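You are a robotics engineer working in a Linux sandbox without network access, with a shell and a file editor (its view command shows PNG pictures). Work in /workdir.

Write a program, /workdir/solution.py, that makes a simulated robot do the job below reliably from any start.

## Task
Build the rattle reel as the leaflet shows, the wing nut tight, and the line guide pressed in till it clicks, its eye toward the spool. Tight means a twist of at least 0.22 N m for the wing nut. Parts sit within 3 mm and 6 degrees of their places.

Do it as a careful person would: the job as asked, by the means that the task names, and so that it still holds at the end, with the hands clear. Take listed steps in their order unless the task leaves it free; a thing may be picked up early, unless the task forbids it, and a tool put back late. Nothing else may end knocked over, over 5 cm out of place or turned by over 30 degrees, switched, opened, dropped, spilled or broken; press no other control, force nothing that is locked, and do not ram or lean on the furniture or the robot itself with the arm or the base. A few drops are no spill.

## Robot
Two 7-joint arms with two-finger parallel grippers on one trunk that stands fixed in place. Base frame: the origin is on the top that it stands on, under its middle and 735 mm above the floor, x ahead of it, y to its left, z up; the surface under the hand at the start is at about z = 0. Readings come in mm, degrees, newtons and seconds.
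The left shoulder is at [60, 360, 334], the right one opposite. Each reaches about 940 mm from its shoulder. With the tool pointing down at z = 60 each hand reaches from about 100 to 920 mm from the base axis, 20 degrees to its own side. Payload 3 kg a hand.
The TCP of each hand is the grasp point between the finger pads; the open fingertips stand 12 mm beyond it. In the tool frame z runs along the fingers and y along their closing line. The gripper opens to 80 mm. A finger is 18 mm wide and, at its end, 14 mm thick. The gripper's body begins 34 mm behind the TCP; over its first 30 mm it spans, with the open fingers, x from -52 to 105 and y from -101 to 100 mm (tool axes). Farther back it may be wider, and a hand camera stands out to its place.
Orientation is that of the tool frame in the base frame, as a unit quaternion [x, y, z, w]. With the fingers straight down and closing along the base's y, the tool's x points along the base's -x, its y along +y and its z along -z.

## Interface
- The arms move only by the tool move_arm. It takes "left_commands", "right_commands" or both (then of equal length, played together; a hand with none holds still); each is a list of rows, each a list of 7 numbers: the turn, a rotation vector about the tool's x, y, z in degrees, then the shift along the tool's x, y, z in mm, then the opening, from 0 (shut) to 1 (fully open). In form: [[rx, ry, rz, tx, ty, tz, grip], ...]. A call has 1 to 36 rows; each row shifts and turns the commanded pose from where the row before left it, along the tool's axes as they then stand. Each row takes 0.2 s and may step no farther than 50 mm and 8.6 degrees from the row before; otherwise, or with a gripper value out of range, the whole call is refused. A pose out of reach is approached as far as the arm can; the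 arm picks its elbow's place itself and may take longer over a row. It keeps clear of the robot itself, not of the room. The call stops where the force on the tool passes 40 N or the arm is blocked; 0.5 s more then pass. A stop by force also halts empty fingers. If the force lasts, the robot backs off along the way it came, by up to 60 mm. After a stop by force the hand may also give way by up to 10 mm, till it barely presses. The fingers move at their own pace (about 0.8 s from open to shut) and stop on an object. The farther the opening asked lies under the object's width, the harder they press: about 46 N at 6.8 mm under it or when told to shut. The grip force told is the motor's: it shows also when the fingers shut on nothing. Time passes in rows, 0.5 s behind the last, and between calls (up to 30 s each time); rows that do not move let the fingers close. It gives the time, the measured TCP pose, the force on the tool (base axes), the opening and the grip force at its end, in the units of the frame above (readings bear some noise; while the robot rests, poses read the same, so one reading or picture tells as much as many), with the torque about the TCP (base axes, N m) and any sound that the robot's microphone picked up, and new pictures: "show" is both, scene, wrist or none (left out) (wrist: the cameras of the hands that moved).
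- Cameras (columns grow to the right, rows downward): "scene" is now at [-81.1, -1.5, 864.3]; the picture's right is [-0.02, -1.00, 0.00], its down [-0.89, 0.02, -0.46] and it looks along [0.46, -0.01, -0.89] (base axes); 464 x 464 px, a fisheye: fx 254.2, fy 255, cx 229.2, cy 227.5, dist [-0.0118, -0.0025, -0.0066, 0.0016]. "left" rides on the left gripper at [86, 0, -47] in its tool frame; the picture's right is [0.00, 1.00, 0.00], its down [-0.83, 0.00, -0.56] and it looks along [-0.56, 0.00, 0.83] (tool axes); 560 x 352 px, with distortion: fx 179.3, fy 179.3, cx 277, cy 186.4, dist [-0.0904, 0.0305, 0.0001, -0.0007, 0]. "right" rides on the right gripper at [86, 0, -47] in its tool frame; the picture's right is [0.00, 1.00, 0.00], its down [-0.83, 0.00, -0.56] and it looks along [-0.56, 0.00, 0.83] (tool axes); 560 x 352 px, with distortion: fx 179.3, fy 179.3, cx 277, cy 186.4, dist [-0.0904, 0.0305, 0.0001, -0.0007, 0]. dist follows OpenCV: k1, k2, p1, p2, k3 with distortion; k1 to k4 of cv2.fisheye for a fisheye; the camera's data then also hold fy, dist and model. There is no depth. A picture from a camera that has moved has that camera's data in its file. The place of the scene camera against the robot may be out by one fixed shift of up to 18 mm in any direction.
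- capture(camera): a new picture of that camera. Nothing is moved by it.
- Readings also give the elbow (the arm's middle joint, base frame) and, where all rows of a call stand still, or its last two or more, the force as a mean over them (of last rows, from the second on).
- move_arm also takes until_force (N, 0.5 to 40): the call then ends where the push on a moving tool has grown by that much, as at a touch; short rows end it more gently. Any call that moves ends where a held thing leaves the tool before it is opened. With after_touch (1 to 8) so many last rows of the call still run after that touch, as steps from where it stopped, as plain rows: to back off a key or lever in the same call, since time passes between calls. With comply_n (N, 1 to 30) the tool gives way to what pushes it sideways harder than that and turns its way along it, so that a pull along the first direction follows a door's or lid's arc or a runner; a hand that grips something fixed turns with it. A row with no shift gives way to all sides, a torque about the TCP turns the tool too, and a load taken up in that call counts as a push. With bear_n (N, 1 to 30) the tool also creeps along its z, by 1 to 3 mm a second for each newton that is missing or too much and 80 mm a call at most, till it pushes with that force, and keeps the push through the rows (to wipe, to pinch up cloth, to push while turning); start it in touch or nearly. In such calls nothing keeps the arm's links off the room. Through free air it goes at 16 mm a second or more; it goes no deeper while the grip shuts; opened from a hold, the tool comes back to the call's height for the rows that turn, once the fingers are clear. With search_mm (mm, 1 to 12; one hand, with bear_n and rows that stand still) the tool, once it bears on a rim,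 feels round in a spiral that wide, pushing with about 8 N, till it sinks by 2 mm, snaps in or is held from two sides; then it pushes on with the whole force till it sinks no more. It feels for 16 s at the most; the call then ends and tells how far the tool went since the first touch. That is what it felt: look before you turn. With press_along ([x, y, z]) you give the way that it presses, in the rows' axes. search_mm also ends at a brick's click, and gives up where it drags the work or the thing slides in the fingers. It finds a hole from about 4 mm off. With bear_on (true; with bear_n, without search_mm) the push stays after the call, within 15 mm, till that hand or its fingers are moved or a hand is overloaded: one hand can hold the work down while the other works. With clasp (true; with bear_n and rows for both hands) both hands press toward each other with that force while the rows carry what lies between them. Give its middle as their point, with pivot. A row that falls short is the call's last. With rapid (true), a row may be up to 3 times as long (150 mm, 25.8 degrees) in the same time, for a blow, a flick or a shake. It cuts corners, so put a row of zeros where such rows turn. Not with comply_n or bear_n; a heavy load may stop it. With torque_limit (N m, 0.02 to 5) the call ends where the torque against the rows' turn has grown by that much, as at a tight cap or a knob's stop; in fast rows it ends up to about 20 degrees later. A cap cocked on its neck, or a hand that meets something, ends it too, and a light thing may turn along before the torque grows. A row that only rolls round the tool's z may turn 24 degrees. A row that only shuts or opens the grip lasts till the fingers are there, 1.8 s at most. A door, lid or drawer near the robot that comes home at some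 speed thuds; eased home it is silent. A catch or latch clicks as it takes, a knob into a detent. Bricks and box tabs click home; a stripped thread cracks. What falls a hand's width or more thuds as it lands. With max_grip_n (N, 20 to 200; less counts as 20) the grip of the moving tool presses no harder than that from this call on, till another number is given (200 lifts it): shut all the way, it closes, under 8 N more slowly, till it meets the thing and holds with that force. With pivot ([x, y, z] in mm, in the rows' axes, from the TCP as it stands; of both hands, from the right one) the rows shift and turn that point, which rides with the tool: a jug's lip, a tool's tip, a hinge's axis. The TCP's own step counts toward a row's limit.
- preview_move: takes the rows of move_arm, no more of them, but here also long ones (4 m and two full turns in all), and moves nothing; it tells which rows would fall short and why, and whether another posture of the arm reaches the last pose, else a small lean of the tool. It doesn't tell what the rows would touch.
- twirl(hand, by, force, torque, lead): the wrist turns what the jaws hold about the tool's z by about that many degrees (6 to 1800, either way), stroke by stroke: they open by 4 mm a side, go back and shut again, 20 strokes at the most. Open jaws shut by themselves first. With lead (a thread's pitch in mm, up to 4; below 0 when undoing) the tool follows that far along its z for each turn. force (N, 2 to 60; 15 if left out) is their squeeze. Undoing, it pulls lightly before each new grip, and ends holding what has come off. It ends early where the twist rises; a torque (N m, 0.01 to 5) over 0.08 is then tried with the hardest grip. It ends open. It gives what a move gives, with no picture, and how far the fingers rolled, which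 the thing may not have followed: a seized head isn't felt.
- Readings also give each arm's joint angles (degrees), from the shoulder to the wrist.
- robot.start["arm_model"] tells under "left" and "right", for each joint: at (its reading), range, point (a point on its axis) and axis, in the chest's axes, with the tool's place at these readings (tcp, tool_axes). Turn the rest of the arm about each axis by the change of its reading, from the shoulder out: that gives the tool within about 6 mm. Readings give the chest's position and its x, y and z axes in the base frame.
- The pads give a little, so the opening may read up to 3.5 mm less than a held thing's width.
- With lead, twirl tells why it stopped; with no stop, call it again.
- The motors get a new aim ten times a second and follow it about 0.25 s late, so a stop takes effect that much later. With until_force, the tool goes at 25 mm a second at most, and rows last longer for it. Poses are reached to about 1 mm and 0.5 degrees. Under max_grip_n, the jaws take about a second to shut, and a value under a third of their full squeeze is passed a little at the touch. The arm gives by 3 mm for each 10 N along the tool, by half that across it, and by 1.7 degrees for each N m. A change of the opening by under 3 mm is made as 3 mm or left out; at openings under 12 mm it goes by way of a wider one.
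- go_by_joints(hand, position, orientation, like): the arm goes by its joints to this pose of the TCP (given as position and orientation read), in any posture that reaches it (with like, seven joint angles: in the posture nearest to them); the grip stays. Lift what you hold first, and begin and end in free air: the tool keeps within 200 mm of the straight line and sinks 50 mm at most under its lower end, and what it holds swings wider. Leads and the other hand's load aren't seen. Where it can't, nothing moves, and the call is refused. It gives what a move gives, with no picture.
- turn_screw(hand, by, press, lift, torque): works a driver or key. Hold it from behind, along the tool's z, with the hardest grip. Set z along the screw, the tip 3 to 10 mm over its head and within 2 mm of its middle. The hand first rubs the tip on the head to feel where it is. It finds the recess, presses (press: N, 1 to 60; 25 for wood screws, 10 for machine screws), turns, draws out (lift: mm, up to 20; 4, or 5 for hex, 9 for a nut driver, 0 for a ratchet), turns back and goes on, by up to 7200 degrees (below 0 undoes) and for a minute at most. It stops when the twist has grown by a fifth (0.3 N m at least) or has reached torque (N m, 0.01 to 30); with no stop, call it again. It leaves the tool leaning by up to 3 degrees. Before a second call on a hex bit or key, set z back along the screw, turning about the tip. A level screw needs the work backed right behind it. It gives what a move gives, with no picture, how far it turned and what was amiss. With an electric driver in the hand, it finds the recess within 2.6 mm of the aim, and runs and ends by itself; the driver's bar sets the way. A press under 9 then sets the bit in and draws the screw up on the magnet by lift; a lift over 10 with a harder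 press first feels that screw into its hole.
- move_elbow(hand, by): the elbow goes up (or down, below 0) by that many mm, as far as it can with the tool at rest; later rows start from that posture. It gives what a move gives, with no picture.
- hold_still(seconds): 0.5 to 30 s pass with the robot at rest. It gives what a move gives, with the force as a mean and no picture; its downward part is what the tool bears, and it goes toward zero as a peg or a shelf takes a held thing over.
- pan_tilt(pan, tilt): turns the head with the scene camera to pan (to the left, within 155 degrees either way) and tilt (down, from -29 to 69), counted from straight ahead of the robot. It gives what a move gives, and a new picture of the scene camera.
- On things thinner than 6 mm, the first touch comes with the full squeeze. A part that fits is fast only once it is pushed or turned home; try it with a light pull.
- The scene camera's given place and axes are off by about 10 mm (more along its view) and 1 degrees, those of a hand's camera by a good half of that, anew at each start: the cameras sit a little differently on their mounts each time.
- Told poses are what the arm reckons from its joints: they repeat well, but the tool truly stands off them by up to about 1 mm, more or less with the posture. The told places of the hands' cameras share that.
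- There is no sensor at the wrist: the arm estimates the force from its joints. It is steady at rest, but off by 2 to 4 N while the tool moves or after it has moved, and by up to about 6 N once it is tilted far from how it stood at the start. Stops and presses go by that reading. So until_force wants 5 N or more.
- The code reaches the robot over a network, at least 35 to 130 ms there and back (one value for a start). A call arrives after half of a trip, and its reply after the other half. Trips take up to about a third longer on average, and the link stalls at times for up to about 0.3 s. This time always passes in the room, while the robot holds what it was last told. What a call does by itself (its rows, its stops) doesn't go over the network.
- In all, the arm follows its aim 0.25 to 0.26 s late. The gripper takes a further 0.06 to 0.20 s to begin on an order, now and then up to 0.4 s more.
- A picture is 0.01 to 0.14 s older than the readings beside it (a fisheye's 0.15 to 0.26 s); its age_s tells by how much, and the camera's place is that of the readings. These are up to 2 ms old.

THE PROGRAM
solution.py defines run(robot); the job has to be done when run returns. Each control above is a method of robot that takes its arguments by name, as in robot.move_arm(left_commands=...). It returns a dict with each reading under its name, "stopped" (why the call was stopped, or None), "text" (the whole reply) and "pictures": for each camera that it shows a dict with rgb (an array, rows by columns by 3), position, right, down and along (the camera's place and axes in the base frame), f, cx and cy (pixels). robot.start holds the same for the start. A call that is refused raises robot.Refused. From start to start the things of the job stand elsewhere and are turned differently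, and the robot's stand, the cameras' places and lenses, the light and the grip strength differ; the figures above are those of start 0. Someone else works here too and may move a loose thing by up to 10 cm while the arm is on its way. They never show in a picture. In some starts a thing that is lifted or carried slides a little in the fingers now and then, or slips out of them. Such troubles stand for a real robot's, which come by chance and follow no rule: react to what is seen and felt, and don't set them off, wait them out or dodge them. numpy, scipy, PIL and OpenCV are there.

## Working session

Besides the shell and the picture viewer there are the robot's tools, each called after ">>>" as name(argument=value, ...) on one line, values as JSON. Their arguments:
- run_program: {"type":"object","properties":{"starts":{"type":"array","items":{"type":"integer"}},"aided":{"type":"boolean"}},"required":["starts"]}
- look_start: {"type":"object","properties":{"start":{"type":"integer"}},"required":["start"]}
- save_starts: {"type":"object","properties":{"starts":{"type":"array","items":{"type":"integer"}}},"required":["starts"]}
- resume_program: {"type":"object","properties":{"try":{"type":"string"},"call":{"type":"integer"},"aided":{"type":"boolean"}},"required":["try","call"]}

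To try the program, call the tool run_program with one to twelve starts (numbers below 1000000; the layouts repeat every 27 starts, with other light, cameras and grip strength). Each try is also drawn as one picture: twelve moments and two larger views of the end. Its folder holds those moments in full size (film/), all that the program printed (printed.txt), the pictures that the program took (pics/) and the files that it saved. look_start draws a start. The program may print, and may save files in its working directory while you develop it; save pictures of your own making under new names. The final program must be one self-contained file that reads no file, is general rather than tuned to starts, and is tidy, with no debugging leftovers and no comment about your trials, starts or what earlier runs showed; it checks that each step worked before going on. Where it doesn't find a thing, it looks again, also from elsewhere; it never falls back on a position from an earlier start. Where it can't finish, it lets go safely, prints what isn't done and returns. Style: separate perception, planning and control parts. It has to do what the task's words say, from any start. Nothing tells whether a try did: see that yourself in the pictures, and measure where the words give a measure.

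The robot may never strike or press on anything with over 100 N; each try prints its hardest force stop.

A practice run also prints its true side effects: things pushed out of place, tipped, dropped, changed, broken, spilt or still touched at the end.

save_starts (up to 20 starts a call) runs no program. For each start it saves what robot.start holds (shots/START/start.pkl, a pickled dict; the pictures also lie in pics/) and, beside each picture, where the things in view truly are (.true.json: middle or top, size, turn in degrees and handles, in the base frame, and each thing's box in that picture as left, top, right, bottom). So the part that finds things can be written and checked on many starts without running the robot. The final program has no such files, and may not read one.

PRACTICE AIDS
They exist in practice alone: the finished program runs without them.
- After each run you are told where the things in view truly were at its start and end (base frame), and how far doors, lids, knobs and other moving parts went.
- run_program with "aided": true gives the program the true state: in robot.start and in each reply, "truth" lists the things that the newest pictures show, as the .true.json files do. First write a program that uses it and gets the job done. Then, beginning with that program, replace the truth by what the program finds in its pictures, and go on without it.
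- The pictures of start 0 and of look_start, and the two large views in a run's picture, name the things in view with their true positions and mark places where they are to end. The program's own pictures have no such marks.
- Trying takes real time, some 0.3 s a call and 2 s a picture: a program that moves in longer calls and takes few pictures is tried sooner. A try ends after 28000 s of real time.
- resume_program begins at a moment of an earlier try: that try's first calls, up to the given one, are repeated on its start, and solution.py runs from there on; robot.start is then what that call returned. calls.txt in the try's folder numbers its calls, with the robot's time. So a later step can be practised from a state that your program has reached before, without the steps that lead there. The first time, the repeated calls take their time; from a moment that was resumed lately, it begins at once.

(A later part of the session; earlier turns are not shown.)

>>> run_program(starts=[217,218,219,221,222,223,226,227,228,229,230,233], aided=true)

```text
start 217: the program ran to its end; ended at 891 s after 536 calls; force stops 0; side effects: none; picture: runs/052_start217/film.png
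truly, at the start (base frame, mm): spool spacer middle [149.0, -185.0, 18.0], turned -154.0 degrees; spool bushing middle [377.0, -111.0, 47.0], turned -45.0 degrees; red spool half middle [293.0, -30.0, 34.0], turned 34.0 degrees; cream spool half middle [178.0, 69.0, 24.0], turned -49.0 degrees; reel bell middle [535.0, -192.0, 21.0], turned 104.0 degrees; reel bell middle [310.0, -346.0, 21.0], turned -41.0 degrees; reel bell middle [269.0, -358.0, 9.0], turned 109.0 degrees; spool rung middle [451.0, -249.0, 42.0], turned -45.0 degrees; spool rung middle [487.0, -284.0, 42.0], turned -45.0 degrees; spool rung middle [522.0, -320.0, 42.0], turned -45.0 degrees; spool rung middle [490.0, -210.0, 42.0], turned -45.0 degrees; spool rung middle [525.0, -245.0, 42.0], turned -45.0 degrees; spool rung middle [561.0, -281.0, 42.0], turned -45.0 degrees; drag washer middle [419.0, -153.0, 22.0], turned -45.0 degrees; wing nut middle [399.0, -471.0, 10.0], turned 147.0 degrees; line guide middle [430.0, -411.0, 49.0], turned -45.0 degrees
truly, at the end (base frame, mm): red spool half middle [302.0, -215.0, 65.0], turned 72.0 degrees; cream spool half middle [303.0, -215.0, 99.0], turned -48.0 degrees; spool rung middle [314.0, -179.0, 73.0], turned -48.0 degrees; spool rung middle [291.0, -252.0, 73.0], turned -110.0 degrees; spool rung middle [339.0, -207.0, 73.0], turned -133.0 degrees; spool rung middle [265.0, -223.0, 73.0], turned -33.0 degrees; spool rung middle [277.0, -187.0, 73.0], turned -45.0 degrees; drag washer middle [303.0, -215.0, 113.0], turned -79.0 degrees; wing nut middle [303.0, -215.0, 125.0], turned -31.0 degrees; line guide middle [247.0, -157.0, 52.0], turned -43.0 degrees
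The bell was felt to go in, but can't be seen there.
  screwed True 2211 0.24
END call 536 t 891 short 0 0

start 218: the program ran to its end; ended at 944 s after 564 calls; force stops 0; side effects: none; picture: runs/052_start218/film.png
truly, at the start (base frame, mm): spool spacer middle [180.0, -211.0, 18.0], turned 25.0 degrees; spool bushing middle [377.0, -111.0, 47.0], turned -45.0 degrees; red spool half middle [98.0, -134.0, 34.0], turned -145.0 degrees; cream spool half middle [181.0, 23.0, 24.0], turned -179.0 degrees; reel bell middle [447.0, -351.0, 21.0], turned -158.0 degrees; reel bell middle [278.0, -351.0, 7.0], turned -29.0 degrees; reel bell middle [487.0, -441.0, 9.0], turned -96.0 degrees; spool rung middle [451.0, -249.0, 42.0], turned -45.0 degrees; spool rung middle [487.0, -284.0, 42.0], turned -45.0 degrees; spool rung middle [522.0, -320.0, 42.0], turned -45.0 degrees; spool rung middle [490.0, -210.0, 42.0], turned -45.0 degrees; spool rung middle [525.0, -245.0, 42.0], turned -45.0 degrees; spool rung middle [561.0, -281.0, 42.0], turned -45.0 degrees; drag washer middle [419.0, -153.0, 22.0], turned -45.0 degrees; wing nut middle [598.0, -257.0, 22.0], turned -41.0 degrees; line guide middle [430.0, -411.0, 49.0], turned -45.0 degrees
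truly, at the end (base frame, mm): red spool half middle [302.0, -215.0, 65.0], turned -169.0 degrees; cream spool half middle [302.0, -215.0, 99.0], turned 131.0 degrees; spool rung middle [314.0, -179.0, 73.0], turned -49.0 degrees; spool rung middle [277.0, -186.0, 73.0], turned -49.0 degrees; spool rung middle [339.0, -207.0, 73.0], turned -134.0 degrees; spool rung middle [290.0, -251.0, 73.0], turned -111.0 degrees; spool rung middle [265.0, -223.0, 73.0], turned -64.0 degrees; spool rung middle [327.0, -244.0, 73.0], turned -64.0 degrees; drag washer middle [303.0, -215.0, 113.0], turned -44.0 degrees; wing nut middle [303.0, -215.0, 125.0], turned 19.0 degrees; line guide middle [247.0, -158.0, 52.0], turned -42.0 degrees
  screwed True 2220 0.12
END call 564 t 944 short 2 0

start 219: the program ran to its end; ended at 888 s after 518 calls; force stops 0; side effects: none; picture: runs/052_start219/film.png
truly, at the start (base frame, mm): spool spacer middle [327.0, -105.0, 18.0], turned 92.0 degrees; spool bushing middle [377.0, -111.0, 47.0], turned -45.0 degrees; red spool half middle [144.0, -69.0, 34.0], turned -45.0 degrees; cream spool half middle [251.0, 12.0, 24.0], turned 63.0 degrees; reel bell middle [345.0, -359.0, 21.0], turned 97.0 degrees; reel bell middle [593.0, -319.0, 7.0], turned -118.0 degrees; reel bell middle [393.0, -189.0, 21.0], turned -91.0 degrees; spool rung middle [451.0, -249.0, 42.0], turned -45.0 degrees; spool rung middle [487.0, -284.0, 42.0], turned -45.0 degrees; spool rung middle [522.0, -320.0, 42.0], turned -45.0 degrees; spool rung middle [490.0, -210.0, 42.0], turned -45.0 degrees; spool rung middle [525.0, -245.0, 42.0], turned -45.0 degrees; spool rung middle [561.0, -281.0, 42.0], turned -45.0 degrees;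 drag washer middle [419.0, -153.0, 22.0], turned -45.0 degrees; wing nut middle [153.0, -182.0, 22.0], turned 100.0 degrees; line guide middle [430.0, -411.0, 49.0], turned -45.0 degrees
truly, at the end (base frame, mm): red spool half middle [302.0, -215.0, 65.0], turned -45.0 degrees; cream spool half middle [302.0, -214.0, 99.0], turned 15.0 degrees; spool rung middle [312.0, -178.0, 73.0], turned -46.0 degrees; spool rung middle [275.0, -188.0, 73.0], turned -16.0 degrees; spool rung middle [339.0, -205.0, 73.0], turned -149.0 degrees; spool rung middle [293.0, -252.0, 73.0], turned -59.0 degrees; spool rung middle [329.0, -242.0, 73.0], turned -149.0 degrees; drag washer middle [302.0, -214.0, 113.0], turned -48.0 degrees; wing nut middle [303.0, -214.0, 125.0], turned 31.0 degrees; line guide middle [247.0, -157.0, 52.0], turned -45.0 degrees; reel leaflet middle [512.0, 18.0, 133.0], turned -43.0 degrees
  screwed True 2241 -0.04
END call 518 t 888 short 0 0

start 221: the program ran to its end; ended at 941 s after 543 calls; force stops 0; side effects: none; picture: runs/052_start221/film.png
truly, at the start (base frame, mm): spool spacer middle [320.0, -19.0, 18.0], turned 29.0 degrees; spool bushing middle [377.0, -111.0, 47.0], turned -45.0 degrees; red spool half middle [144.0, -69.0, 34.0], turned -45.0 degrees; cream spool half middle [238.0, 26.0, 24.0], turned -45.0 degrees; reel bell middle [336.0, -397.0, 9.0], turned 113.0 degrees; reel bell middle [554.0, -369.0, 9.0], turned -18.0 degrees; reel bell middle [467.0, -452.0, 9.0], turned 113.0 degrees; spool rung middle [451.0, -249.0, 42.0], turned -45.0 degrees; spool rung middle [487.0, -284.0, 42.0], turned -45.0 degrees; spool rung middle [522.0, -320.0, 42.0], turned -45.0 degrees; spool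 rung middle [490.0, -210.0, 42.0], turned -45.0 degrees; spool rung middle [525.0, -245.0, 42.0], turned -45.0 degrees; spool rung middle [561.0, -281.0, 42.0], turned -45.0 degrees; drag washer middle [419.0, -153.0, 22.0], turned -45.0 degrees; wing nut middle [245.0, -256.0, 22.0], turned -33.0 degrees; line guide middle [430.0, -411.0, 49.0], turned -45.0 degrees
truly, at the end (base frame, mm): red spool half middle [302.0, -215.0, 65.0], turned -49.0 degrees; cream spool half middle [302.0, -215.0, 99.0], turned -109.0 degrees; spool rung middle [265.0, -222.0, 73.0], turned -62.0 degrees; spool rung middle [314.0, -179.0, 73.0], turned -64.0 degrees; spool rung middle [339.0, -207.0, 73.0], turned -140.0 degrees; spool rung middle [277.0, -186.0, 73.0], turned -95.0 degrees; spool rung middle [290.0, -251.0, 73.0], turned -51.0 degrees; drag washer middle [303.0, -215.0, 113.0], turned -61.0 degrees; wing nut middle [303.0, -215.0, 125.0], turned -39.0 degrees; line guide middle [247.0, -157.0, 52.0], turned -45.0 degrees; reel leaflet middle [520.0, 9.0, 133.0], turned -43.0 degrees
Trying again: the fingers missed the bell.
  screwed True 2235 -0.13
END call 543 t 941 short 0 0

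start 222: the program ran to its end; ended at 561 s after 750 calls; force stops 0; side effects: none; picture: runs/052_start222/film.png
truly, at the start (base frame, mm): spool spacer middle [339.0, -129.0, 18.0], turned -168.0 degrees; spool bushing middle [377.0, -111.0, 47.0], turned -45.0 degrees; red spool half middle [144.0, -69.0, 34.0], turned -45.0 degrees; cream spool half middle [238.0, 26.0, 24.0], turned -45.0 degrees; reel bell middle [171.0, -267.0, 7.0], turned -179.0 degrees; reel bell middle [380.0, -60.0, 21.0], turned -138.0 degrees; reel bell middle [301.0, -409.0, 9.0], turned -159.0 degrees; spool rung middle [451.0, -249.0, 42.0], turned -45.0 degrees; spool rung middle [487.0, -284.0, 42.0], turned -45.0 degrees; spool rung middle [522.0, -320.0, 42.0], turned -45.0 degrees; spool rung middle [490.0, -210.0, 42.0], turned -45.0 degrees; spool rung middle [525.0, -245.0, 42.0], turned -45.0 degrees; spool rung middle [561.0, -281.0, 42.0], turned -45.0 degrees; drag washer middle [419.0, -153.0, 22.0], turned -45.0 degrees; wing nut middle [327.0, -371.0, 22.0], turned 62.0 degrees; line guide middle [430.0, -411.0, 49.0], turned -45.0 degrees
truly, at the end (base frame, mm): red spool half middle [305.0, -215.0, 65.0], turned -45.0 degrees; cream spool half middle [238.0, 26.0, 24.0], turned -45.0 degrees; reel bell middle [171.0, -267.0, 7.0], turned -179.0 degrees; reel bell middle [299.0, -194.0, 64.0], turned -98.0 degrees; wing nut middle [285.0, -64.0, 22.0], turned 150.0 degrees; reel leaflet middle [504.0, 27.0, 133.0], turned -45.0 degrees
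Trying again: no bell lies where a hand can take it.
Trying again: no bell lies where a hand can take it.
FAIL at 5 call 750 le     raise Stuck(f"the work doesn't get on to the {step.name}") <run_path>.Stuck: the work doesn't get on to the bell

start 223: the program ran to its end; ended at 893 s after 528 calls; force stops 0; side effects: none; picture: runs/052_start223/film.png
truly, at the start (base frame, mm): spool spacer middle [449.0, -107.0, 18.0], turned 44.0 degrees; spool bushing middle [377.0, -111.0, 47.0], turned -45.0 degrees; red spool half middle [224.0, -312.0, 30.0], turned -63.0 degrees; cream spool half middle [193.0, -2.0, 24.0], turned -71.0 degrees; reel bell middle [157.0, -233.0, 9.0], turned -77.0 degrees; reel bell middle [345.0, -447.0, 7.0], turned -78.0 degrees; reel bell middle [405.0, -242.0, 21.0], turned -53.0 degrees; spool rung middle [451.0, -249.0, 42.0], turned -45.0 degrees; spool rung middle [487.0, -284.0, 42.0], turned -45.0 degrees; spool rung middle [522.0, -320.0, 42.0], turned -45.0 degrees; spool rung middle [490.0, -210.0, 42.0], turned -45.0 degrees; spool rung middle [525.0, -245.0, 42.0], turned -45.0 degrees; spool rung middle [561.0, -281.0, 42.0], turned -45.0 degrees; drag washer middle [419.0, -153.0, 22.0], turned -45.0 degrees; wing nut middle [410.0, -304.0, 22.0], turned 91.0 degrees; line guide middle [430.0, -411.0, 49.0], turned -45.0 degrees
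truly, at the end (base frame, mm): red spool half middle [303.0, -215.0, 65.0], turned -45.0 degrees; cream spool half middle [304.0, -215.0, 99.0], turned -166.0 degrees; spool rung middle [267.0, -224.0, 73.0], turned -56.0 degrees; spool rung middle [294.0, -252.0, 73.0], turned -26.0 degrees; spool rung middle [340.0, -205.0, 73.0], turned -166.0 degrees; spool rung middle [314.0, -178.0, 73.0], turned -17.0 degrees; spool rung middle [277.0, -188.0, 73.0], turned -90.0 degrees; spool rung middle [331.0, -242.0, 73.0], turned -165.0 degrees; drag washer middle [303.0, -215.0, 113.0], turned -16.0 degrees; wing nut middle [304.0, -214.0, 125.0], turned -176.0 degrees; reel leaflet middle [500.0, 13.0, 133.0], turned -45.0 degrees
Trying again: the bell isn't where it was.
  screwed True 2220 0.01
END call 528 t 893 short 0 0

start 226: the program ran to its end; ended at 837 s after 499 calls; force stops 0; side effects: none; picture: runs/052_start226/film.png
truly, at the start (base frame, mm): spool spacer middle [629.0, -215.0, 6.0], turned -51.0 degrees; spool bushing middle [377.0, -111.0, 47.0], turned -45.0 degrees; red spool half middle [76.0, -115.0, 34.0], turned -158.0 degrees; cream spool half middle [194.0, 84.0, 24.0], turned 134.0 degrees; reel bell middle [332.0, -368.0, 21.0], turned -73.0 degrees; reel bell middle [438.0, -464.0, 9.0], turned 98.0 degrees; reel bell middle [504.0, -428.0, 9.0], turned 10.0 degrees; spool rung middle [451.0, -249.0, 42.0], turned -45.0 degrees; spool rung middle [487.0, -284.0, 42.0], turned -45.0 degrees; spool rung middle [522.0, -320.0, 42.0], turned -45.0 degrees; spool rung middle [490.0, -210.0, 42.0], turned -45.0 degrees; spool rung middle [525.0, -245.0, 42.0], turned -45.0 degrees; spool rung middle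 [561.0, -281.0, 42.0], turned -45.0 degrees; drag washer middle [419.0, -153.0, 22.0], turned -45.0 degrees; line guide middle [430.0, -411.0, 49.0], turned -45.0 degrees; reel leaflet middle [500.0, 13.0, 133.0], turned -45.0 degrees
truly, at the end (base frame, mm): red spool half middle [302.0, -214.0, 65.0], turned -165.0 degrees; cream spool half middle [303.0, -214.0, 99.0], turned 136.0 degrees; reel bell middle [296.0, -192.0, 64.0], turned 145.0 degrees; spool rung middle [312.0, -177.0, 73.0], turned -45.0 degrees; spool rung middle [339.0, -204.0, 73.0], turned -132.0 degrees; spool rung middle [266.0, -224.0, 73.0], turned -104.0 degrees; spool rung middle [275.0, -187.0, 73.0], turned -34.0 degrees; drag washer middle [303.0, -214.0, 113.0], turned 75.0 degrees; wing nut middle [303.0, -215.0, 125.0], turned 81.0 degrees; line guide middle [247.0, -157.0, 52.0], turned -46.0 degrees; reel leaflet middle [500.0, 13.0, 133.0], turned -45.0 degrees
  screwed True 2251 -0.17
END call 499 t 836 short 0 0

start 227: the program ran to its end; ended at 987 s after 696 calls; force stops 0; side effects: none; picture: runs/052_start227/film.png
truly, at the start (base frame, mm): spool spacer middle [192.0, -129.0, 18.0], turned -110.0 degrees; spool bushing middle [377.0, -111.0, 47.0], turned -45.0 degrees; red spool half middle [105.0, -176.0, 31.0], turned -142.0 degrees; cream spool half middle [173.0, 67.0, 24.0], turned 134.0 degrees; reel bell middle [560.0, -344.0, 9.0], turned 24.0 degrees; reel bell middle [296.0, -47.0, 21.0], turned -35.0 degrees; reel bell middle [308.0, -304.0, 21.0], turned -142.0 degrees; spool rung middle [451.0, -249.0, 42.0], turned -45.0 degrees; spool rung middle [487.0, -284.0, 42.0], turned -45.0 degrees; spool rung middle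 [522.0, -320.0, 42.0], turned -45.0 degrees; spool rung middle [490.0, -210.0, 42.0], turned -45.0 degrees; spool rung middle [525.0, -245.0, 42.0], turned -45.0 degrees; spool rung middle [561.0, -281.0, 42.0], turned -45.0 degrees; drag washer middle [419.0, -153.0, 22.0], turned -45.0 degrees; wing nut middle [470.0, -163.0, 22.0], turned -153.0 degrees; line guide middle [430.0, -411.0, 49.0], turned -45.0 degrees
truly, at the end (base frame, mm): red spool half middle [132.0, -225.0, 29.0], turned -139.0 degrees; cream spool half middle [173.0, 66.0, 24.0], turned 134.0 degrees; reel bracket middle [289.0, -200.0, 70.0], turned -45.0 degrees; reel parts board middle [320.0, -168.0, 18.0], turned -45.0 degrees; orange cloth middle [659.0, -479.0, 22.0], its own corners [[566.0, -492.0, 13.0], [646.0, -501.0, 1.0], [671.0, -584.0, 20.0], [679.0, -371.0, 1.0]], 25% lying open; reel care caddy middle [327.0, -443.0, -274.0], turned -45.0 degrees
| left_wrist_torque: [0.01, 0.09, 0.22] | left_width: 36.1 | left_grasp_f
  STOP 208 [ 127.4 -230.5   79.1] reach
  REACH 209 time: 368.1 | left_position: [126.7, -230.7, 79.8] | left_orientation: [0.847, 0.521, -0.077, 0.074] | left_wrist_force: [-0.5, -0.4, 0.8] | left_wrist_torque: [0.01, 0.1, 0.19] | left_width: 36.1 | left_grasp_fo
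Trying again: the fingers missed the red half.
  REACH 230 time: 398.2 | left_position: [126.6, -230.5, 77.1] | left_orientation: [0.85, 0.516, -0.078, 0.071] | left_wrist_force: [-0.9, -0.9, 0.4] | left_wrist_torque: [0.04, 0.17, 0.17] | left_width: 36.1 | left_grasp_fo
  STOP 230 [ 126.7 -231.    76.5] reach
  REACH 231 time: 398.9 | left_position: [127.1, -230.3, 76.5] | left_orientation: [0.85, 0.517, -0.077, 0.071] | left_wrist_force: [-1.6, -0.8, 0.1] | left_wrist_torque: [-0.06, 0.11, 0.19] | left_width: 36.1 | left_grasp_f
Trying again: the fingers missed the red half.
Trying again: no red half lies where a hand can take it.
  REACH 477 time: 738.9 | left_position: [126.6, -230.5, 77.5] | left_orientation: [0.848, 0.519, -0.078, 0.073] | left_wrist_force: [-1.2, -1.2, 0.6] | left_wrist_torque: [0.22, 0.12, 0.28] | left_width: 36.1 | left_grasp_f
  STOP 477 [ 126.2 -231.3   76.9] reach
  REACH 478 time: 739.6 | left_position: [126.9, -230.4, 76.7] | left_orientation: [0.848, 0.519, -0.078, 0.073] | left_wrist_force: [-1.2, -1.2, 0.0] | left_wrist_torque: [0.14, 0.02, 0.25] | left_width: 36.1 | left_grasp_f
  REACH 499 time: 770.4 | left_position: [127.1, -230.3, 77.7] | left_orientation: [0.849, 0.518, -0.078, 0.071] | left_wrist_force: [-0.7, -1.0, 0.0] | left_wrist_torque: [0.09, -0.11, 0.18] | left_width: 36.1 | left_grasp_
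  STOP 499 [ 126.8 -231.2   77.2] reach
  REACH 500 time: 771.1 | left_position: [127.1, -230.2, 77.8] | left_orientation: [0.849, 0.518, -0.078, 0.071] | left_wrist_force: [-0.8, -1.1, 0.0] | left_wrist_torque: [0.09, -0.13, 0.17] | left_width: 36.1 | left_grasp_
  ELBOW right [ 104.7 -877.8  378.9] [  6.3 -43.9 -73.  115.8 -41.7  82.7  31. ] [-29.5 -11.2 -52.3 118.8  -9.4  68.5   7.3] True
  STOP 694 [ 277.9 -450.4  129.8] stopped in row 1 (left hand): the arm was blocked (arm near the other arm); the commanded 
  STOP 696 [ 277.9 -450.4  129.8] stopped in row 1 (left hand): the arm was blocked (arm near the other arm); the commanded 
  UNWIND left False
FAIL at 2 call 696     raise Stuck(f"the {arm.hand} arm can't get out of the way") <run_path>.Stuck: the left arm can't get out of the way

start 228: the program ran to its end; ended at 940 s after 553 calls; force stops 0; side effects: none; picture: runs/052_start228/film.png
truly, at the start (base frame, mm): spool spacer middle [414.0, -279.0, 18.0], turned -161.0 degrees; spool bushing middle [377.0, -111.0, 47.0], turned -45.0 degrees; red spool half middle [91.0, -116.0, 34.0], turned 53.0 degrees; cream spool half middle [215.0, -308.0, 19.0], turned -101.0 degrees; reel bell middle [373.0, -179.0, 21.0], turned -130.0 degrees; reel bell middle [466.0, -142.0, 21.0], turned 137.0 degrees; reel bell middle [320.0, -341.0, 21.0], turned 33.0 degrees; spool rung middle [451.0, -249.0, 42.0], turned -45.0 degrees; spool rung middle [487.0, -284.0, 42.0], turned -45.0 degrees; spool rung middle [522.0, -320.0, 42.0], turned -45.0 degrees; spool rung middle [490.0, -210.0, 42.0], turned -45.0 degrees; spool rung middle [525.0, -245.0, 42.0], turned -45.0 degrees; spool rung middle [561.0, -281.0, 42.0], turned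 -45.0 degrees; drag washer middle [419.0, -153.0, 22.0], turned -45.0 degrees; wing nut middle [645.0, -257.0, 10.0], turned 50.0 degrees; line guide middle [430.0, -411.0, 49.0], turned -45.0 degrees
truly, at the end (base frame, mm): red spool half middle [302.0, -214.0, 65.0], turned 72.0 degrees; cream spool half middle [303.0, -214.0, 99.0], turned 11.0 degrees; spool rung middle [291.0, -250.0, 73.0], turned -109.0 degrees; spool rung middle [265.0, -222.0, 73.0], turned -49.0 degrees; spool rung middle [339.0, -206.0, 73.0], turned -137.0 degrees; spool rung middle [315.0, -178.0, 73.0], turned -63.0 degrees; spool rung middle [278.0, -186.0, 73.0], turned -63.0 degrees; drag washer middle [303.0, -214.0, 113.0], turned -46.0 degrees; wing nut middle [303.0, -214.0, 125.0], turned 160.0 degrees; line guide middle [247.0, -157.0, 52.0], turned -45.0 degrees
The bell was felt to go in, but can't be seen there.
The bell was felt to go in, but can't be seen there.
  screwed True 2211 0.35
END call 553 t 940 short 0 0

start 229: the program ran to its end; ended at 948 s after 546 calls; force stops 0; side effects: none; picture: runs/052_start229/film.png
truly, at the start (base frame, mm): spool spacer middle [374.0, -274.0, 18.0], turned -156.0 degrees; spool bushing middle [377.0, -111.0, 47.0], turned -45.0 degrees; red spool half middle [89.0, -147.0, 33.0], turned -134.0 degrees; cream spool half middle [262.0, -19.0, 24.0], turned -136.0 degrees; reel bell middle [361.0, -318.0, 21.0], turned 84.0 degrees; reel bell middle [606.0, -231.0, 9.0], turned 149.0 degrees; reel bell middle [207.0, -280.0, 7.0], turned 130.0 degrees; spool rung middle [451.0, -249.0, 42.0], turned -45.0 degrees; spool rung middle [487.0, -284.0, 42.0], turned -45.0 degrees; spool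 rung middle [522.0, -320.0, 42.0], turned -45.0 degrees; spool rung middle [490.0, -210.0, 42.0], turned -45.0 degrees; spool rung middle [525.0, -245.0, 42.0], turned -45.0 degrees; spool rung middle [561.0, -281.0, 42.0], turned -45.0 degrees; drag washer middle [419.0, -153.0, 22.0], turned -45.0 degrees; wing nut middle [652.0, -253.0, 10.0], turned 75.0 degrees; line guide middle [430.0, -411.0, 49.0], turned -45.0 degrees
truly, at the end (base frame, mm): red spool half middle [303.0, -215.0, 65.0], turned -47.0 degrees; cream spool half middle [303.0, -214.0, 99.0], turned -166.0 degrees; spool rung middle [266.0, -224.0, 73.0], turned -16.0 degrees; spool rung middle [340.0, -206.0, 73.0], turned -61.0 degrees; spool rung middle [277.0, -187.0, 73.0], turned -61.0 degrees; spool rung middle [292.0, -251.0, 73.0], turned -108.0 degrees; spool rung middle [314.0, -178.0, 73.0], turned -91.0 degrees; drag washer middle [303.0, -215.0, 113.0], turned 89.0 degrees; wing nut middle [303.0, -214.0, 125.0], turned -7.0 degrees; line guide middle [247.0, -157.0, 52.0], turned -48.0 degrees; reel leaflet middle [498.0, 16.0, 133.0], turned -44.0 degrees
  screwed True 2232 -0.01
END call 546 t 948 short 8 0

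start 230: the program ran to its end; ended at 557 s after 1077 calls; force stops 0; side effects: none; picture: runs/052_start230/film.png
truly, at the start (base frame, mm): spool spacer middle [245.0, -275.0, 18.0], turned -43.0 degrees; spool bushing middle [377.0, -111.0, 47.0], turned -45.0 degrees; red spool half middle [139.0, -115.0, 34.0], turned -131.0 degrees; cream spool half middle [183.0, 16.0, 24.0], turned 139.0 degrees; reel bell middle [295.0, -118.0, 21.0], turned -152.0 degrees; reel bell middle [170.0, -267.0, 9.0], turned 148.0 degrees; reel bell middle [249.0, -331.0, 9.0], turned -163.0 degrees; spool rung middle [451.0, -249.0, 42.0], turned -45.0 degrees; spool rung middle [487.0, -284.0, 42.0], turned -45.0 degrees; spool rung middle [522.0, -320.0, 42.0], turned -45.0 degrees; spool rung middle [490.0, -210.0, 42.0], turned -45.0 degrees; spool rung middle [525.0, -245.0, 42.0], turned -45.0 degrees; spool rung middle [561.0, -281.0, 42.0], turned -45.0 degrees; drag washer middle [419.0, -153.0, 22.0], turned -45.0 degrees; wing nut middle [414.0, -311.0, 22.0], turned -150.0 degrees; line guide middle [430.0, -411.0, 49.0], turned -45.0 degrees
truly, at the end (base frame, mm): spool bushing middle [305.0, -214.0, 78.0], turned -59.0 degrees; red spool half middle [304.0, -214.0, 65.0], turned -165.0 degrees; cream spool half middle [183.0, 16.0, 24.0], turned 139.0 degrees; reel bell middle [298.0, -192.0, 64.0], turned -83.0 degrees; reel bell middle [170.0, -267.0, 9.0], turned 148.0 degrees; reel bell middle [289.0, -230.0, 64.0], turned -24.0 degrees; spool rung middle [451.0, -249.0, 42.0], turned -45.0 degrees; spool rung middle [487.0, -284.0, 42.0], turned -45.0 degrees; spool rung middle [522.0, -320.0, 42.0], turned -45.0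 degrees; spool rung middle [490.0, -210.0, 42.0], turned -45.0 degrees; spool rung middle [525.0, -245.0, 42.0], turned -45.0 degrees; spool rung middle [561.0, -281.0, 42.0], turned -45.0 degrees; drag washer middle [419.0, -153.0, 22.0], turned -45.0 degrees; line guide middle [430.0, -411.0, 49.0], turned -45.0 degrees; reel leaflet middle [516.0, 6.0, 133.0], turned -46.0 degrees
  ELBOW left [ 300.1 -115.6  100.8] [ -9.9  50.1  64.8 129.4 -44.   35.6 -60.3] [  28.6   23.3   30.9  131.6   18.4   28.  -103.2] True
Trying again: no bell lies where a hand can take it.
Trying again: no bell lies where a hand can take it.
FAIL at 5 call 1077 le     raise Stuck(f"the work doesn't get on to the {step.name}") <run_path>.Stuck: the work doesn't get on to the bell

start 233: the program ran to its end; ended at 1395 s after 845 calls; force stops 0; side effects: none; picture: runs/052_start233/film.png
truly, at the start (base frame, mm): spool spacer middle [435.0, -220.0, 18.0], turned -35.0 degrees; spool bushing middle [377.0, -111.0, 47.0], turned -45.0 degrees; red spool half middle [115.0, -99.0, 34.0], turned 73.0 degrees; cream spool half middle [238.0, 26.0, 24.0], turned -45.0 degrees; reel bell middle [249.0, -263.0, 21.0], turned -98.0 degrees; reel bell middle [626.0, -238.0, 7.0], turned 43.0 degrees; reel bell middle [490.0, -484.0, 9.0], turned -30.0 degrees; spool rung middle [451.0, -249.0, 42.0], turned -45.0 degrees; spool rung middle [487.0, -284.0, 42.0], turned -45.0 degrees; spool rung middle [522.0, -320.0, 42.0], turned -45.0 degrees; spool rung middle [490.0, -210.0, 42.0], turned -45.0 degrees; spool rung middle [525.0, -245.0, 42.0], turned -45.0 degrees; spool rung middle [561.0, -281.0, 42.0], turned -45.0 degrees; drag washer middle [419.0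, -153.0, 22.0], turned -45.0 degrees; wing nut middle [549.0, -365.0, 10.0], turned 54.0 degrees; line guide middle [430.0, -411.0, 49.0], turned -45.0 degrees
truly, at the end (base frame, mm): red spool half middle [302.0, -215.0, 65.0], turned -44.0 degrees; cream spool half middle [302.0, -215.0, 99.0], turned -44.0 degrees; reel bell middle [297.0, -194.0, 64.0], turned -38.0 degrees; spool rung middle [311.0, -178.0, 73.0], turned -74.0 degrees; spool rung middle [275.0, -189.0, 73.0], turned -60.0 degrees; spool rung middle [265.0, -226.0, 73.0], turned -29.0 degrees; drag washer middle [303.0, -215.0, 113.0], turned 10.0 degrees; wing nut middle [303.0, -214.0, 125.0], turned 94.0 degrees; line guide middle [247.0, -157.0, 52.0], turned -45.0 degrees; reel leaflet middle [507.0, 25.0, 133.0], turned -44.0 degrees
  STOP 135 [ 145.6 -117.5  142.3] stopped in row 5 (left hand): the held thing left the tool; the commanded pose is now the 
Trying again: the red half slipped out of the fingers.
  STOP 159 [ 146.6 -118.1  140.2] stopped in row 4 (left hand): the held thing left the tool; the commanded pose is now the 
Trying again: the red half slipped out of the fingers.
  STOP 228 [ 372.8 -302.7  135.2] stopped in row 14 (right hand): the held thing left the tool; the commanded pose is now th
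Trying again: the bell slipped out of the fingers.
Trying again: no bell lies where a hand can take it.
Trying again: no bell lies where a hand can take it.
  REACH 512 time: 871.8 | left_position: [425.9, 261.2, 430.7] | left_orientation: [0.13, 0.991, -0.001, 0.0] | left_wrist_force: [-0.3, 0.2, 0.7] | left_wrist_torque: [0.06, 0.04, -0.03] | left_width: 23.0 | left_grasp_forc
  ELBOW right [ 105.8 -877.7  380.4] [-157.8   78.5  116.6  112.6  -67.8  109.2   46.3] [-163.4   67.3  112.2  113.8  -59.9   99.3   42.3] True
Trying again: the wing nut isn't where it was.
  screwed True 2237 -0.1
Trying again: the guide has slid too far in the fingers.
END call 845 t 1395 short 0 0
```

```bash
cd /workdir; cat dev/pv.py; for r in 222 230 227; do echo == $r; cut -c1-170 runs/052_start$r/log.txt | grep -v "^ *seen\|^ held" | head -48 | tail -42; done
```

```text
import sys,re,collections; sys.path.insert(0,'dev')
from tools import *
def previews(d):
    for h,p,q,j,rows,text in d['previews']:
        P=Pose(p,Rotation.from_quat(q).as_matrix()); poses=[]
        for r in rows:
            P=P@Pose(r[3:6],Rotation.from_rotvec(r[:3],degrees=True).as_matrix()); poses.append(P)
        m=re.search(r'\(row (\d+): ([^;]*); short by ([\d.]+) mm and ([\d.]+)',text)
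        yield h,np.array(p),np.array(j),poses,m,text
if __name__=='__main__':
    d=pickle.load(open(glob.glob('runs/'+sys.argv[1])[0]+'/data.pkl','rb')); sc,arms=loadstate(d,0); seen=set(); last=None
    for h,p,j,poses,m,text in previews(d):
        if not m: continue
        k=int(m[1])-1; key=(h,tuple((poses[k].p/40).round()),round(twist_of(poses[k].R)/60))
        if key in seen: continue
        seen.add(key)
        if last is None or np.abs(last-j).max()>1: print('from',h,p,j.round())
        last=j; J,s=arms[h].chain.postures([poses[k]])
        print(' ',k+1,len(poses),m[2][:34],m[3],m[4],poses[k].p.round(),'hd %.0f'%twist_of(poses[k].R),poses[k].axis,J[0].round().astype(int),s.round(1))
== 222
0 place_part spacer call 48 t 88 short 0
 take l c0.5 lean 0 hd -139>-135 fall 51 agr 0.86 moved [-0.1  0.6  0. ] w 22.5/24
1 place_part bushing call 67 t 119 short 0
 take l c1.5 lean 0 hd -120>-135 fall 0 agr 0.48 moved [-0.  -0.7  0. ] w 11.0/12
2 move_away wing nut call 86 t 144 short 0
 take ASIDE tilt 0>0 r c4.9 lean -25 hd -28>60 fall 0 agr 0.62 moved [ 0.2 -0.6  0. ] w 40.0/41
  touch holding [-0.1 -0.3  0.9] F [0.5 0.6 0.3]
2 move_away bell call 113 t 174 short 8
 no transfer
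2 move_away bell call 154 t 194 short 40
 no transfer
2 move_away bell call 192 t 207 short 72
 no transfer
2 move_away bell call 230 t 220 short 104
 no transfer
2 move_away bell call 268 t 235 short 136
 no transfer
2 place_part red half call 306 t 250 short 168
 take l c3.9 lean -20 hd -67>-67 fall 9 agr 0.76 moved [ 0.3 -0.4  0. ] w 19.8/22
3 place_part bell call 325 t 280 short 168
 take l c3.0 lean -10 hd -101>-120 fall 5 agr 0.69 moved [0.4 0.2 0. ] w 13.8/14
4 place_part bell call 351 t 315 short 168
 take l c2.5 lean 20 hd -136>-75 fall 3 agr 0.79 moved [ 0.4 -0.3 -0. ] w 13.2/14
5 place_part bell call 370 t 342 short 168
 no transfer
5 place_part bell call 388 t 355 short 180
 no transfer
5 place_part bell call 402 t 365 short 188
 no transfer
5 place_part bell call 416 t 375 short 196
Trying again: no bell lies where a hand can take it.
5 place_part bell call 424 t 375 short 204
 search bell 1 [(np.float64(0.69), array([ 171., -270.,    7.]), 97)]
 no transfer
5 place_part bell call 474 t 401 short 244
 no transfer
5 place_part bell call 488 t 412 short 252
 no transfer
5 place_part bell call 502 t 423 short 260
Trying again: no bell lies where a hand can take it.
5 place_part bell call 510 t 423 short 268
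 search bell 1 [(np.float64(0.7), array([ 171., -268.,    7.]), 97)]
== 230
0 place_part spacer call 48 t 87 short 0
 take l c0.6 lean 0 hd -105>-120 fall 51 agr 0.84 moved [ 0.5 -0.4  0. ] w 22.8/24
1 place_part bushing call 67 t 120 short 0
 take l c1.5 lean 0 hd -90>-105 fall 0 agr 0.45 moved [ 0.  -0.8 -0. ] w 11.8/12
2 move_away wing nut call 86 t 146 short 0
 take ASIDE tilt 0>0 l c4.3 lean 0 hd -149>-90 fall 0 agr 0.67 moved [ 0.4 -0.9 -0. ] w 3.2/4
  touch holding [ 0.2 -0.8  1.8] F [0.2 1.9 2.1]
2 move_away bell call 102 t 166 short 0
 take ASIDE tilt 0>0 l c1.6 lean -20 hd 28>-120 fall 0 agr 0.66 moved [ 1.2 -0.2  0. ] w 13.5/14
 search bell 1 []
2 place_part red half call 118 t 196 short 0
 take l c2.8 lean -9 hd -48>-82 fall 10 agr 0.71 moved [ 1.3 -0.1  0.1] w 21.2/22
3 place_part bell call 137 t 226 short 0
 take l c2.2 lean -10 hd -60>-135 fall 0 agr 0.57 moved [ 0.3  0.  -0. ] w 13.0/14
4 place_part bell call 163 t 263 short 0
  ELBOW left [ 300.1 -115.6  100.8] [ -9.9  50.1  64.8 129.4 -44.   35.6 -60.3] [  28.6   23.3   30.9  131.6   18.4   28.  -103.2] True
 take l c2.8 lean 19 hd -144>-75 fall 6 agr 0.58 moved [ 0.4 -0.5  0. ] w 13.8/14
5 place_part bell call 183 t 294 short 0
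 no transfer
5 place_part bell call 229 t 308 short 40
 no transfer
5 place_part bell call 279 t 323 short 84
 no transfer
5 place_part bell call 325 t 334 short 124
Trying again: no bell lies where a hand can take it.
5 place_part bell call 333 t 334 short 132
 search bell 1 [(np.float64(0.6), array([ 172., -267.,    9.]), 0)]
 no transfer
5 place_part bell call 431 t 364 short 220
 no transfer
5 place_part bell call 481 t 379 short 264
 no transfer
5 place_part bell call 523 t 388 short 300
Trying again: no bell lies where a hand can take it.
5 place_part bell call 531 t 388 short 308
 search bell 1 [(np.float64(0.59), array([ 172., -267.,    9.]), 0)]
 no transfer
5 place_part bell call 611 t 421 short 378
 no transfer
5 place_part bell call 669 t 439 short 430
 no transfer
5 place_part bell call 711 t 450 short 466
== 227
 search wing nut 7 [(np.float64(0.46), array([ 469., -163.,   23.]), 0), (np.float64(0.31), array([298.,  55.,   7.]), 122)]
 search wing nut 3 [(np.float64(0.56), array([ 470., -163.,   22.]), 0)]
0 place_part spacer call 72 t 122 short 0
 take l c0.5 lean 0 hd -30>-30 fall 51 agr 0.88 moved [ 0.7 -0.1  0. ] w 22.6/24
1 place_part bushing call 91 t 145 short 0
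 take l c1.5 lean 0 hd -30>-45 fall 0 agr 0.42 moved [ 1.5 -1.2  0. ] w 11.2/12
  touch holding [-0.1 -0.1 84.4] F [-0.6 -1.7  0.7]
  touch holding [ 0.4  0.1 84.5] F [-1.5 -0.2  1.1]
  touch holding [ 0.4 -0.3 84.5] F [ 0.  -0.2  0.9]
  touch holding [ 0.6  0.2 84.5] F [-0.2 -0.7 -0.2]
  touch holding [ 0.5  0.4 84.2] F [-0.8 -1.6  0.9]
  touch holding [ 0.  -1.  84.3] F [-0.7 -2.3  0.6]
  touch holding [ 0.2 -1.  84.2] F [-0.3 -0.7  0.9]
  touch holding [-0.1  0.2 84.2] F [ 0.  -0.3  1.4]
  touch holding [-0.9  1.   2. ] F [-2.   0.6  1.5]
 search bushing 4 [(np.float64(0.65), array([ 265., -181.,   37.]), 91)]
Trying again: the bushing didn't stay in its place.
1 place_part bushing call 138 t 208 short 0
 search bushing 1 []
 take ASIDE tilt 91>180 l c5.6 lean -42 hd 138>-120 fall 0 agr 0.39 moved [-0.1  1.8  0. ] w 10.9/12
  touch holding [1.  0.4 1.4] F [-1.4 -1.7  1.5]
 search bushing 1 []
1 place_part bushing call 157 t 276 short 2
 search bushing 1 []
 take l c1.5 lean 0 hd 135>150 fall 0 agr 0.47 moved [ 0.   1.8 -0. ] w 11.8/12
  touch holding [-0.5  0.5  0.3] F [-2.2  0.3  0.1]
2 move_away wing nut call 176 t 319 short 2
2 move_away wing nut call 176 t 319 short 2
2 move_away wing nut call 176 t 319 short 2
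2 move_away bell call 176 t 319 short 2
 search bell 1 []
 take ASIDE tilt 0>0 l c0.5 lean 0 hd -120>150 fall 0 agr 0.44 moved [-0.3  0.  -0. ] w 13.0/14
  touch holding [-0.4 -0.2  0.9] F [-0.4 -1.1  1.7]
2 place_part red half call 192 t 349 short 2
 search red half 1 [(np.float64(0.38), array([ 136., -222.,   24.]), 6)]
Trying again: the red half isn't where it was.
2 place_part red half call 197 t 358 short 2
Trying again: the red half lies a little off.
2 place_part red half call 202 t 363 short 2
  REACH 208 time: 367.3 | left_position: [126.9, -230.6, 79.6] | left_orientation: [0.847, 0.522, -0.076, 0.073] | left_wrist_force: [-0.5, -0.4, 0.8] | left_wrist_torque
  STOP 208 [ 127.4 -230.5   79.1] reach
  REACH 209 time: 368.1 | left_position: [126.7, -230.7, 79.8] | left_orientation: [0.847, 0.521, -0.077, 0.074] | left_wrist_force: [-0.5, -0.4, 0.8] | left_wrist_torque
```

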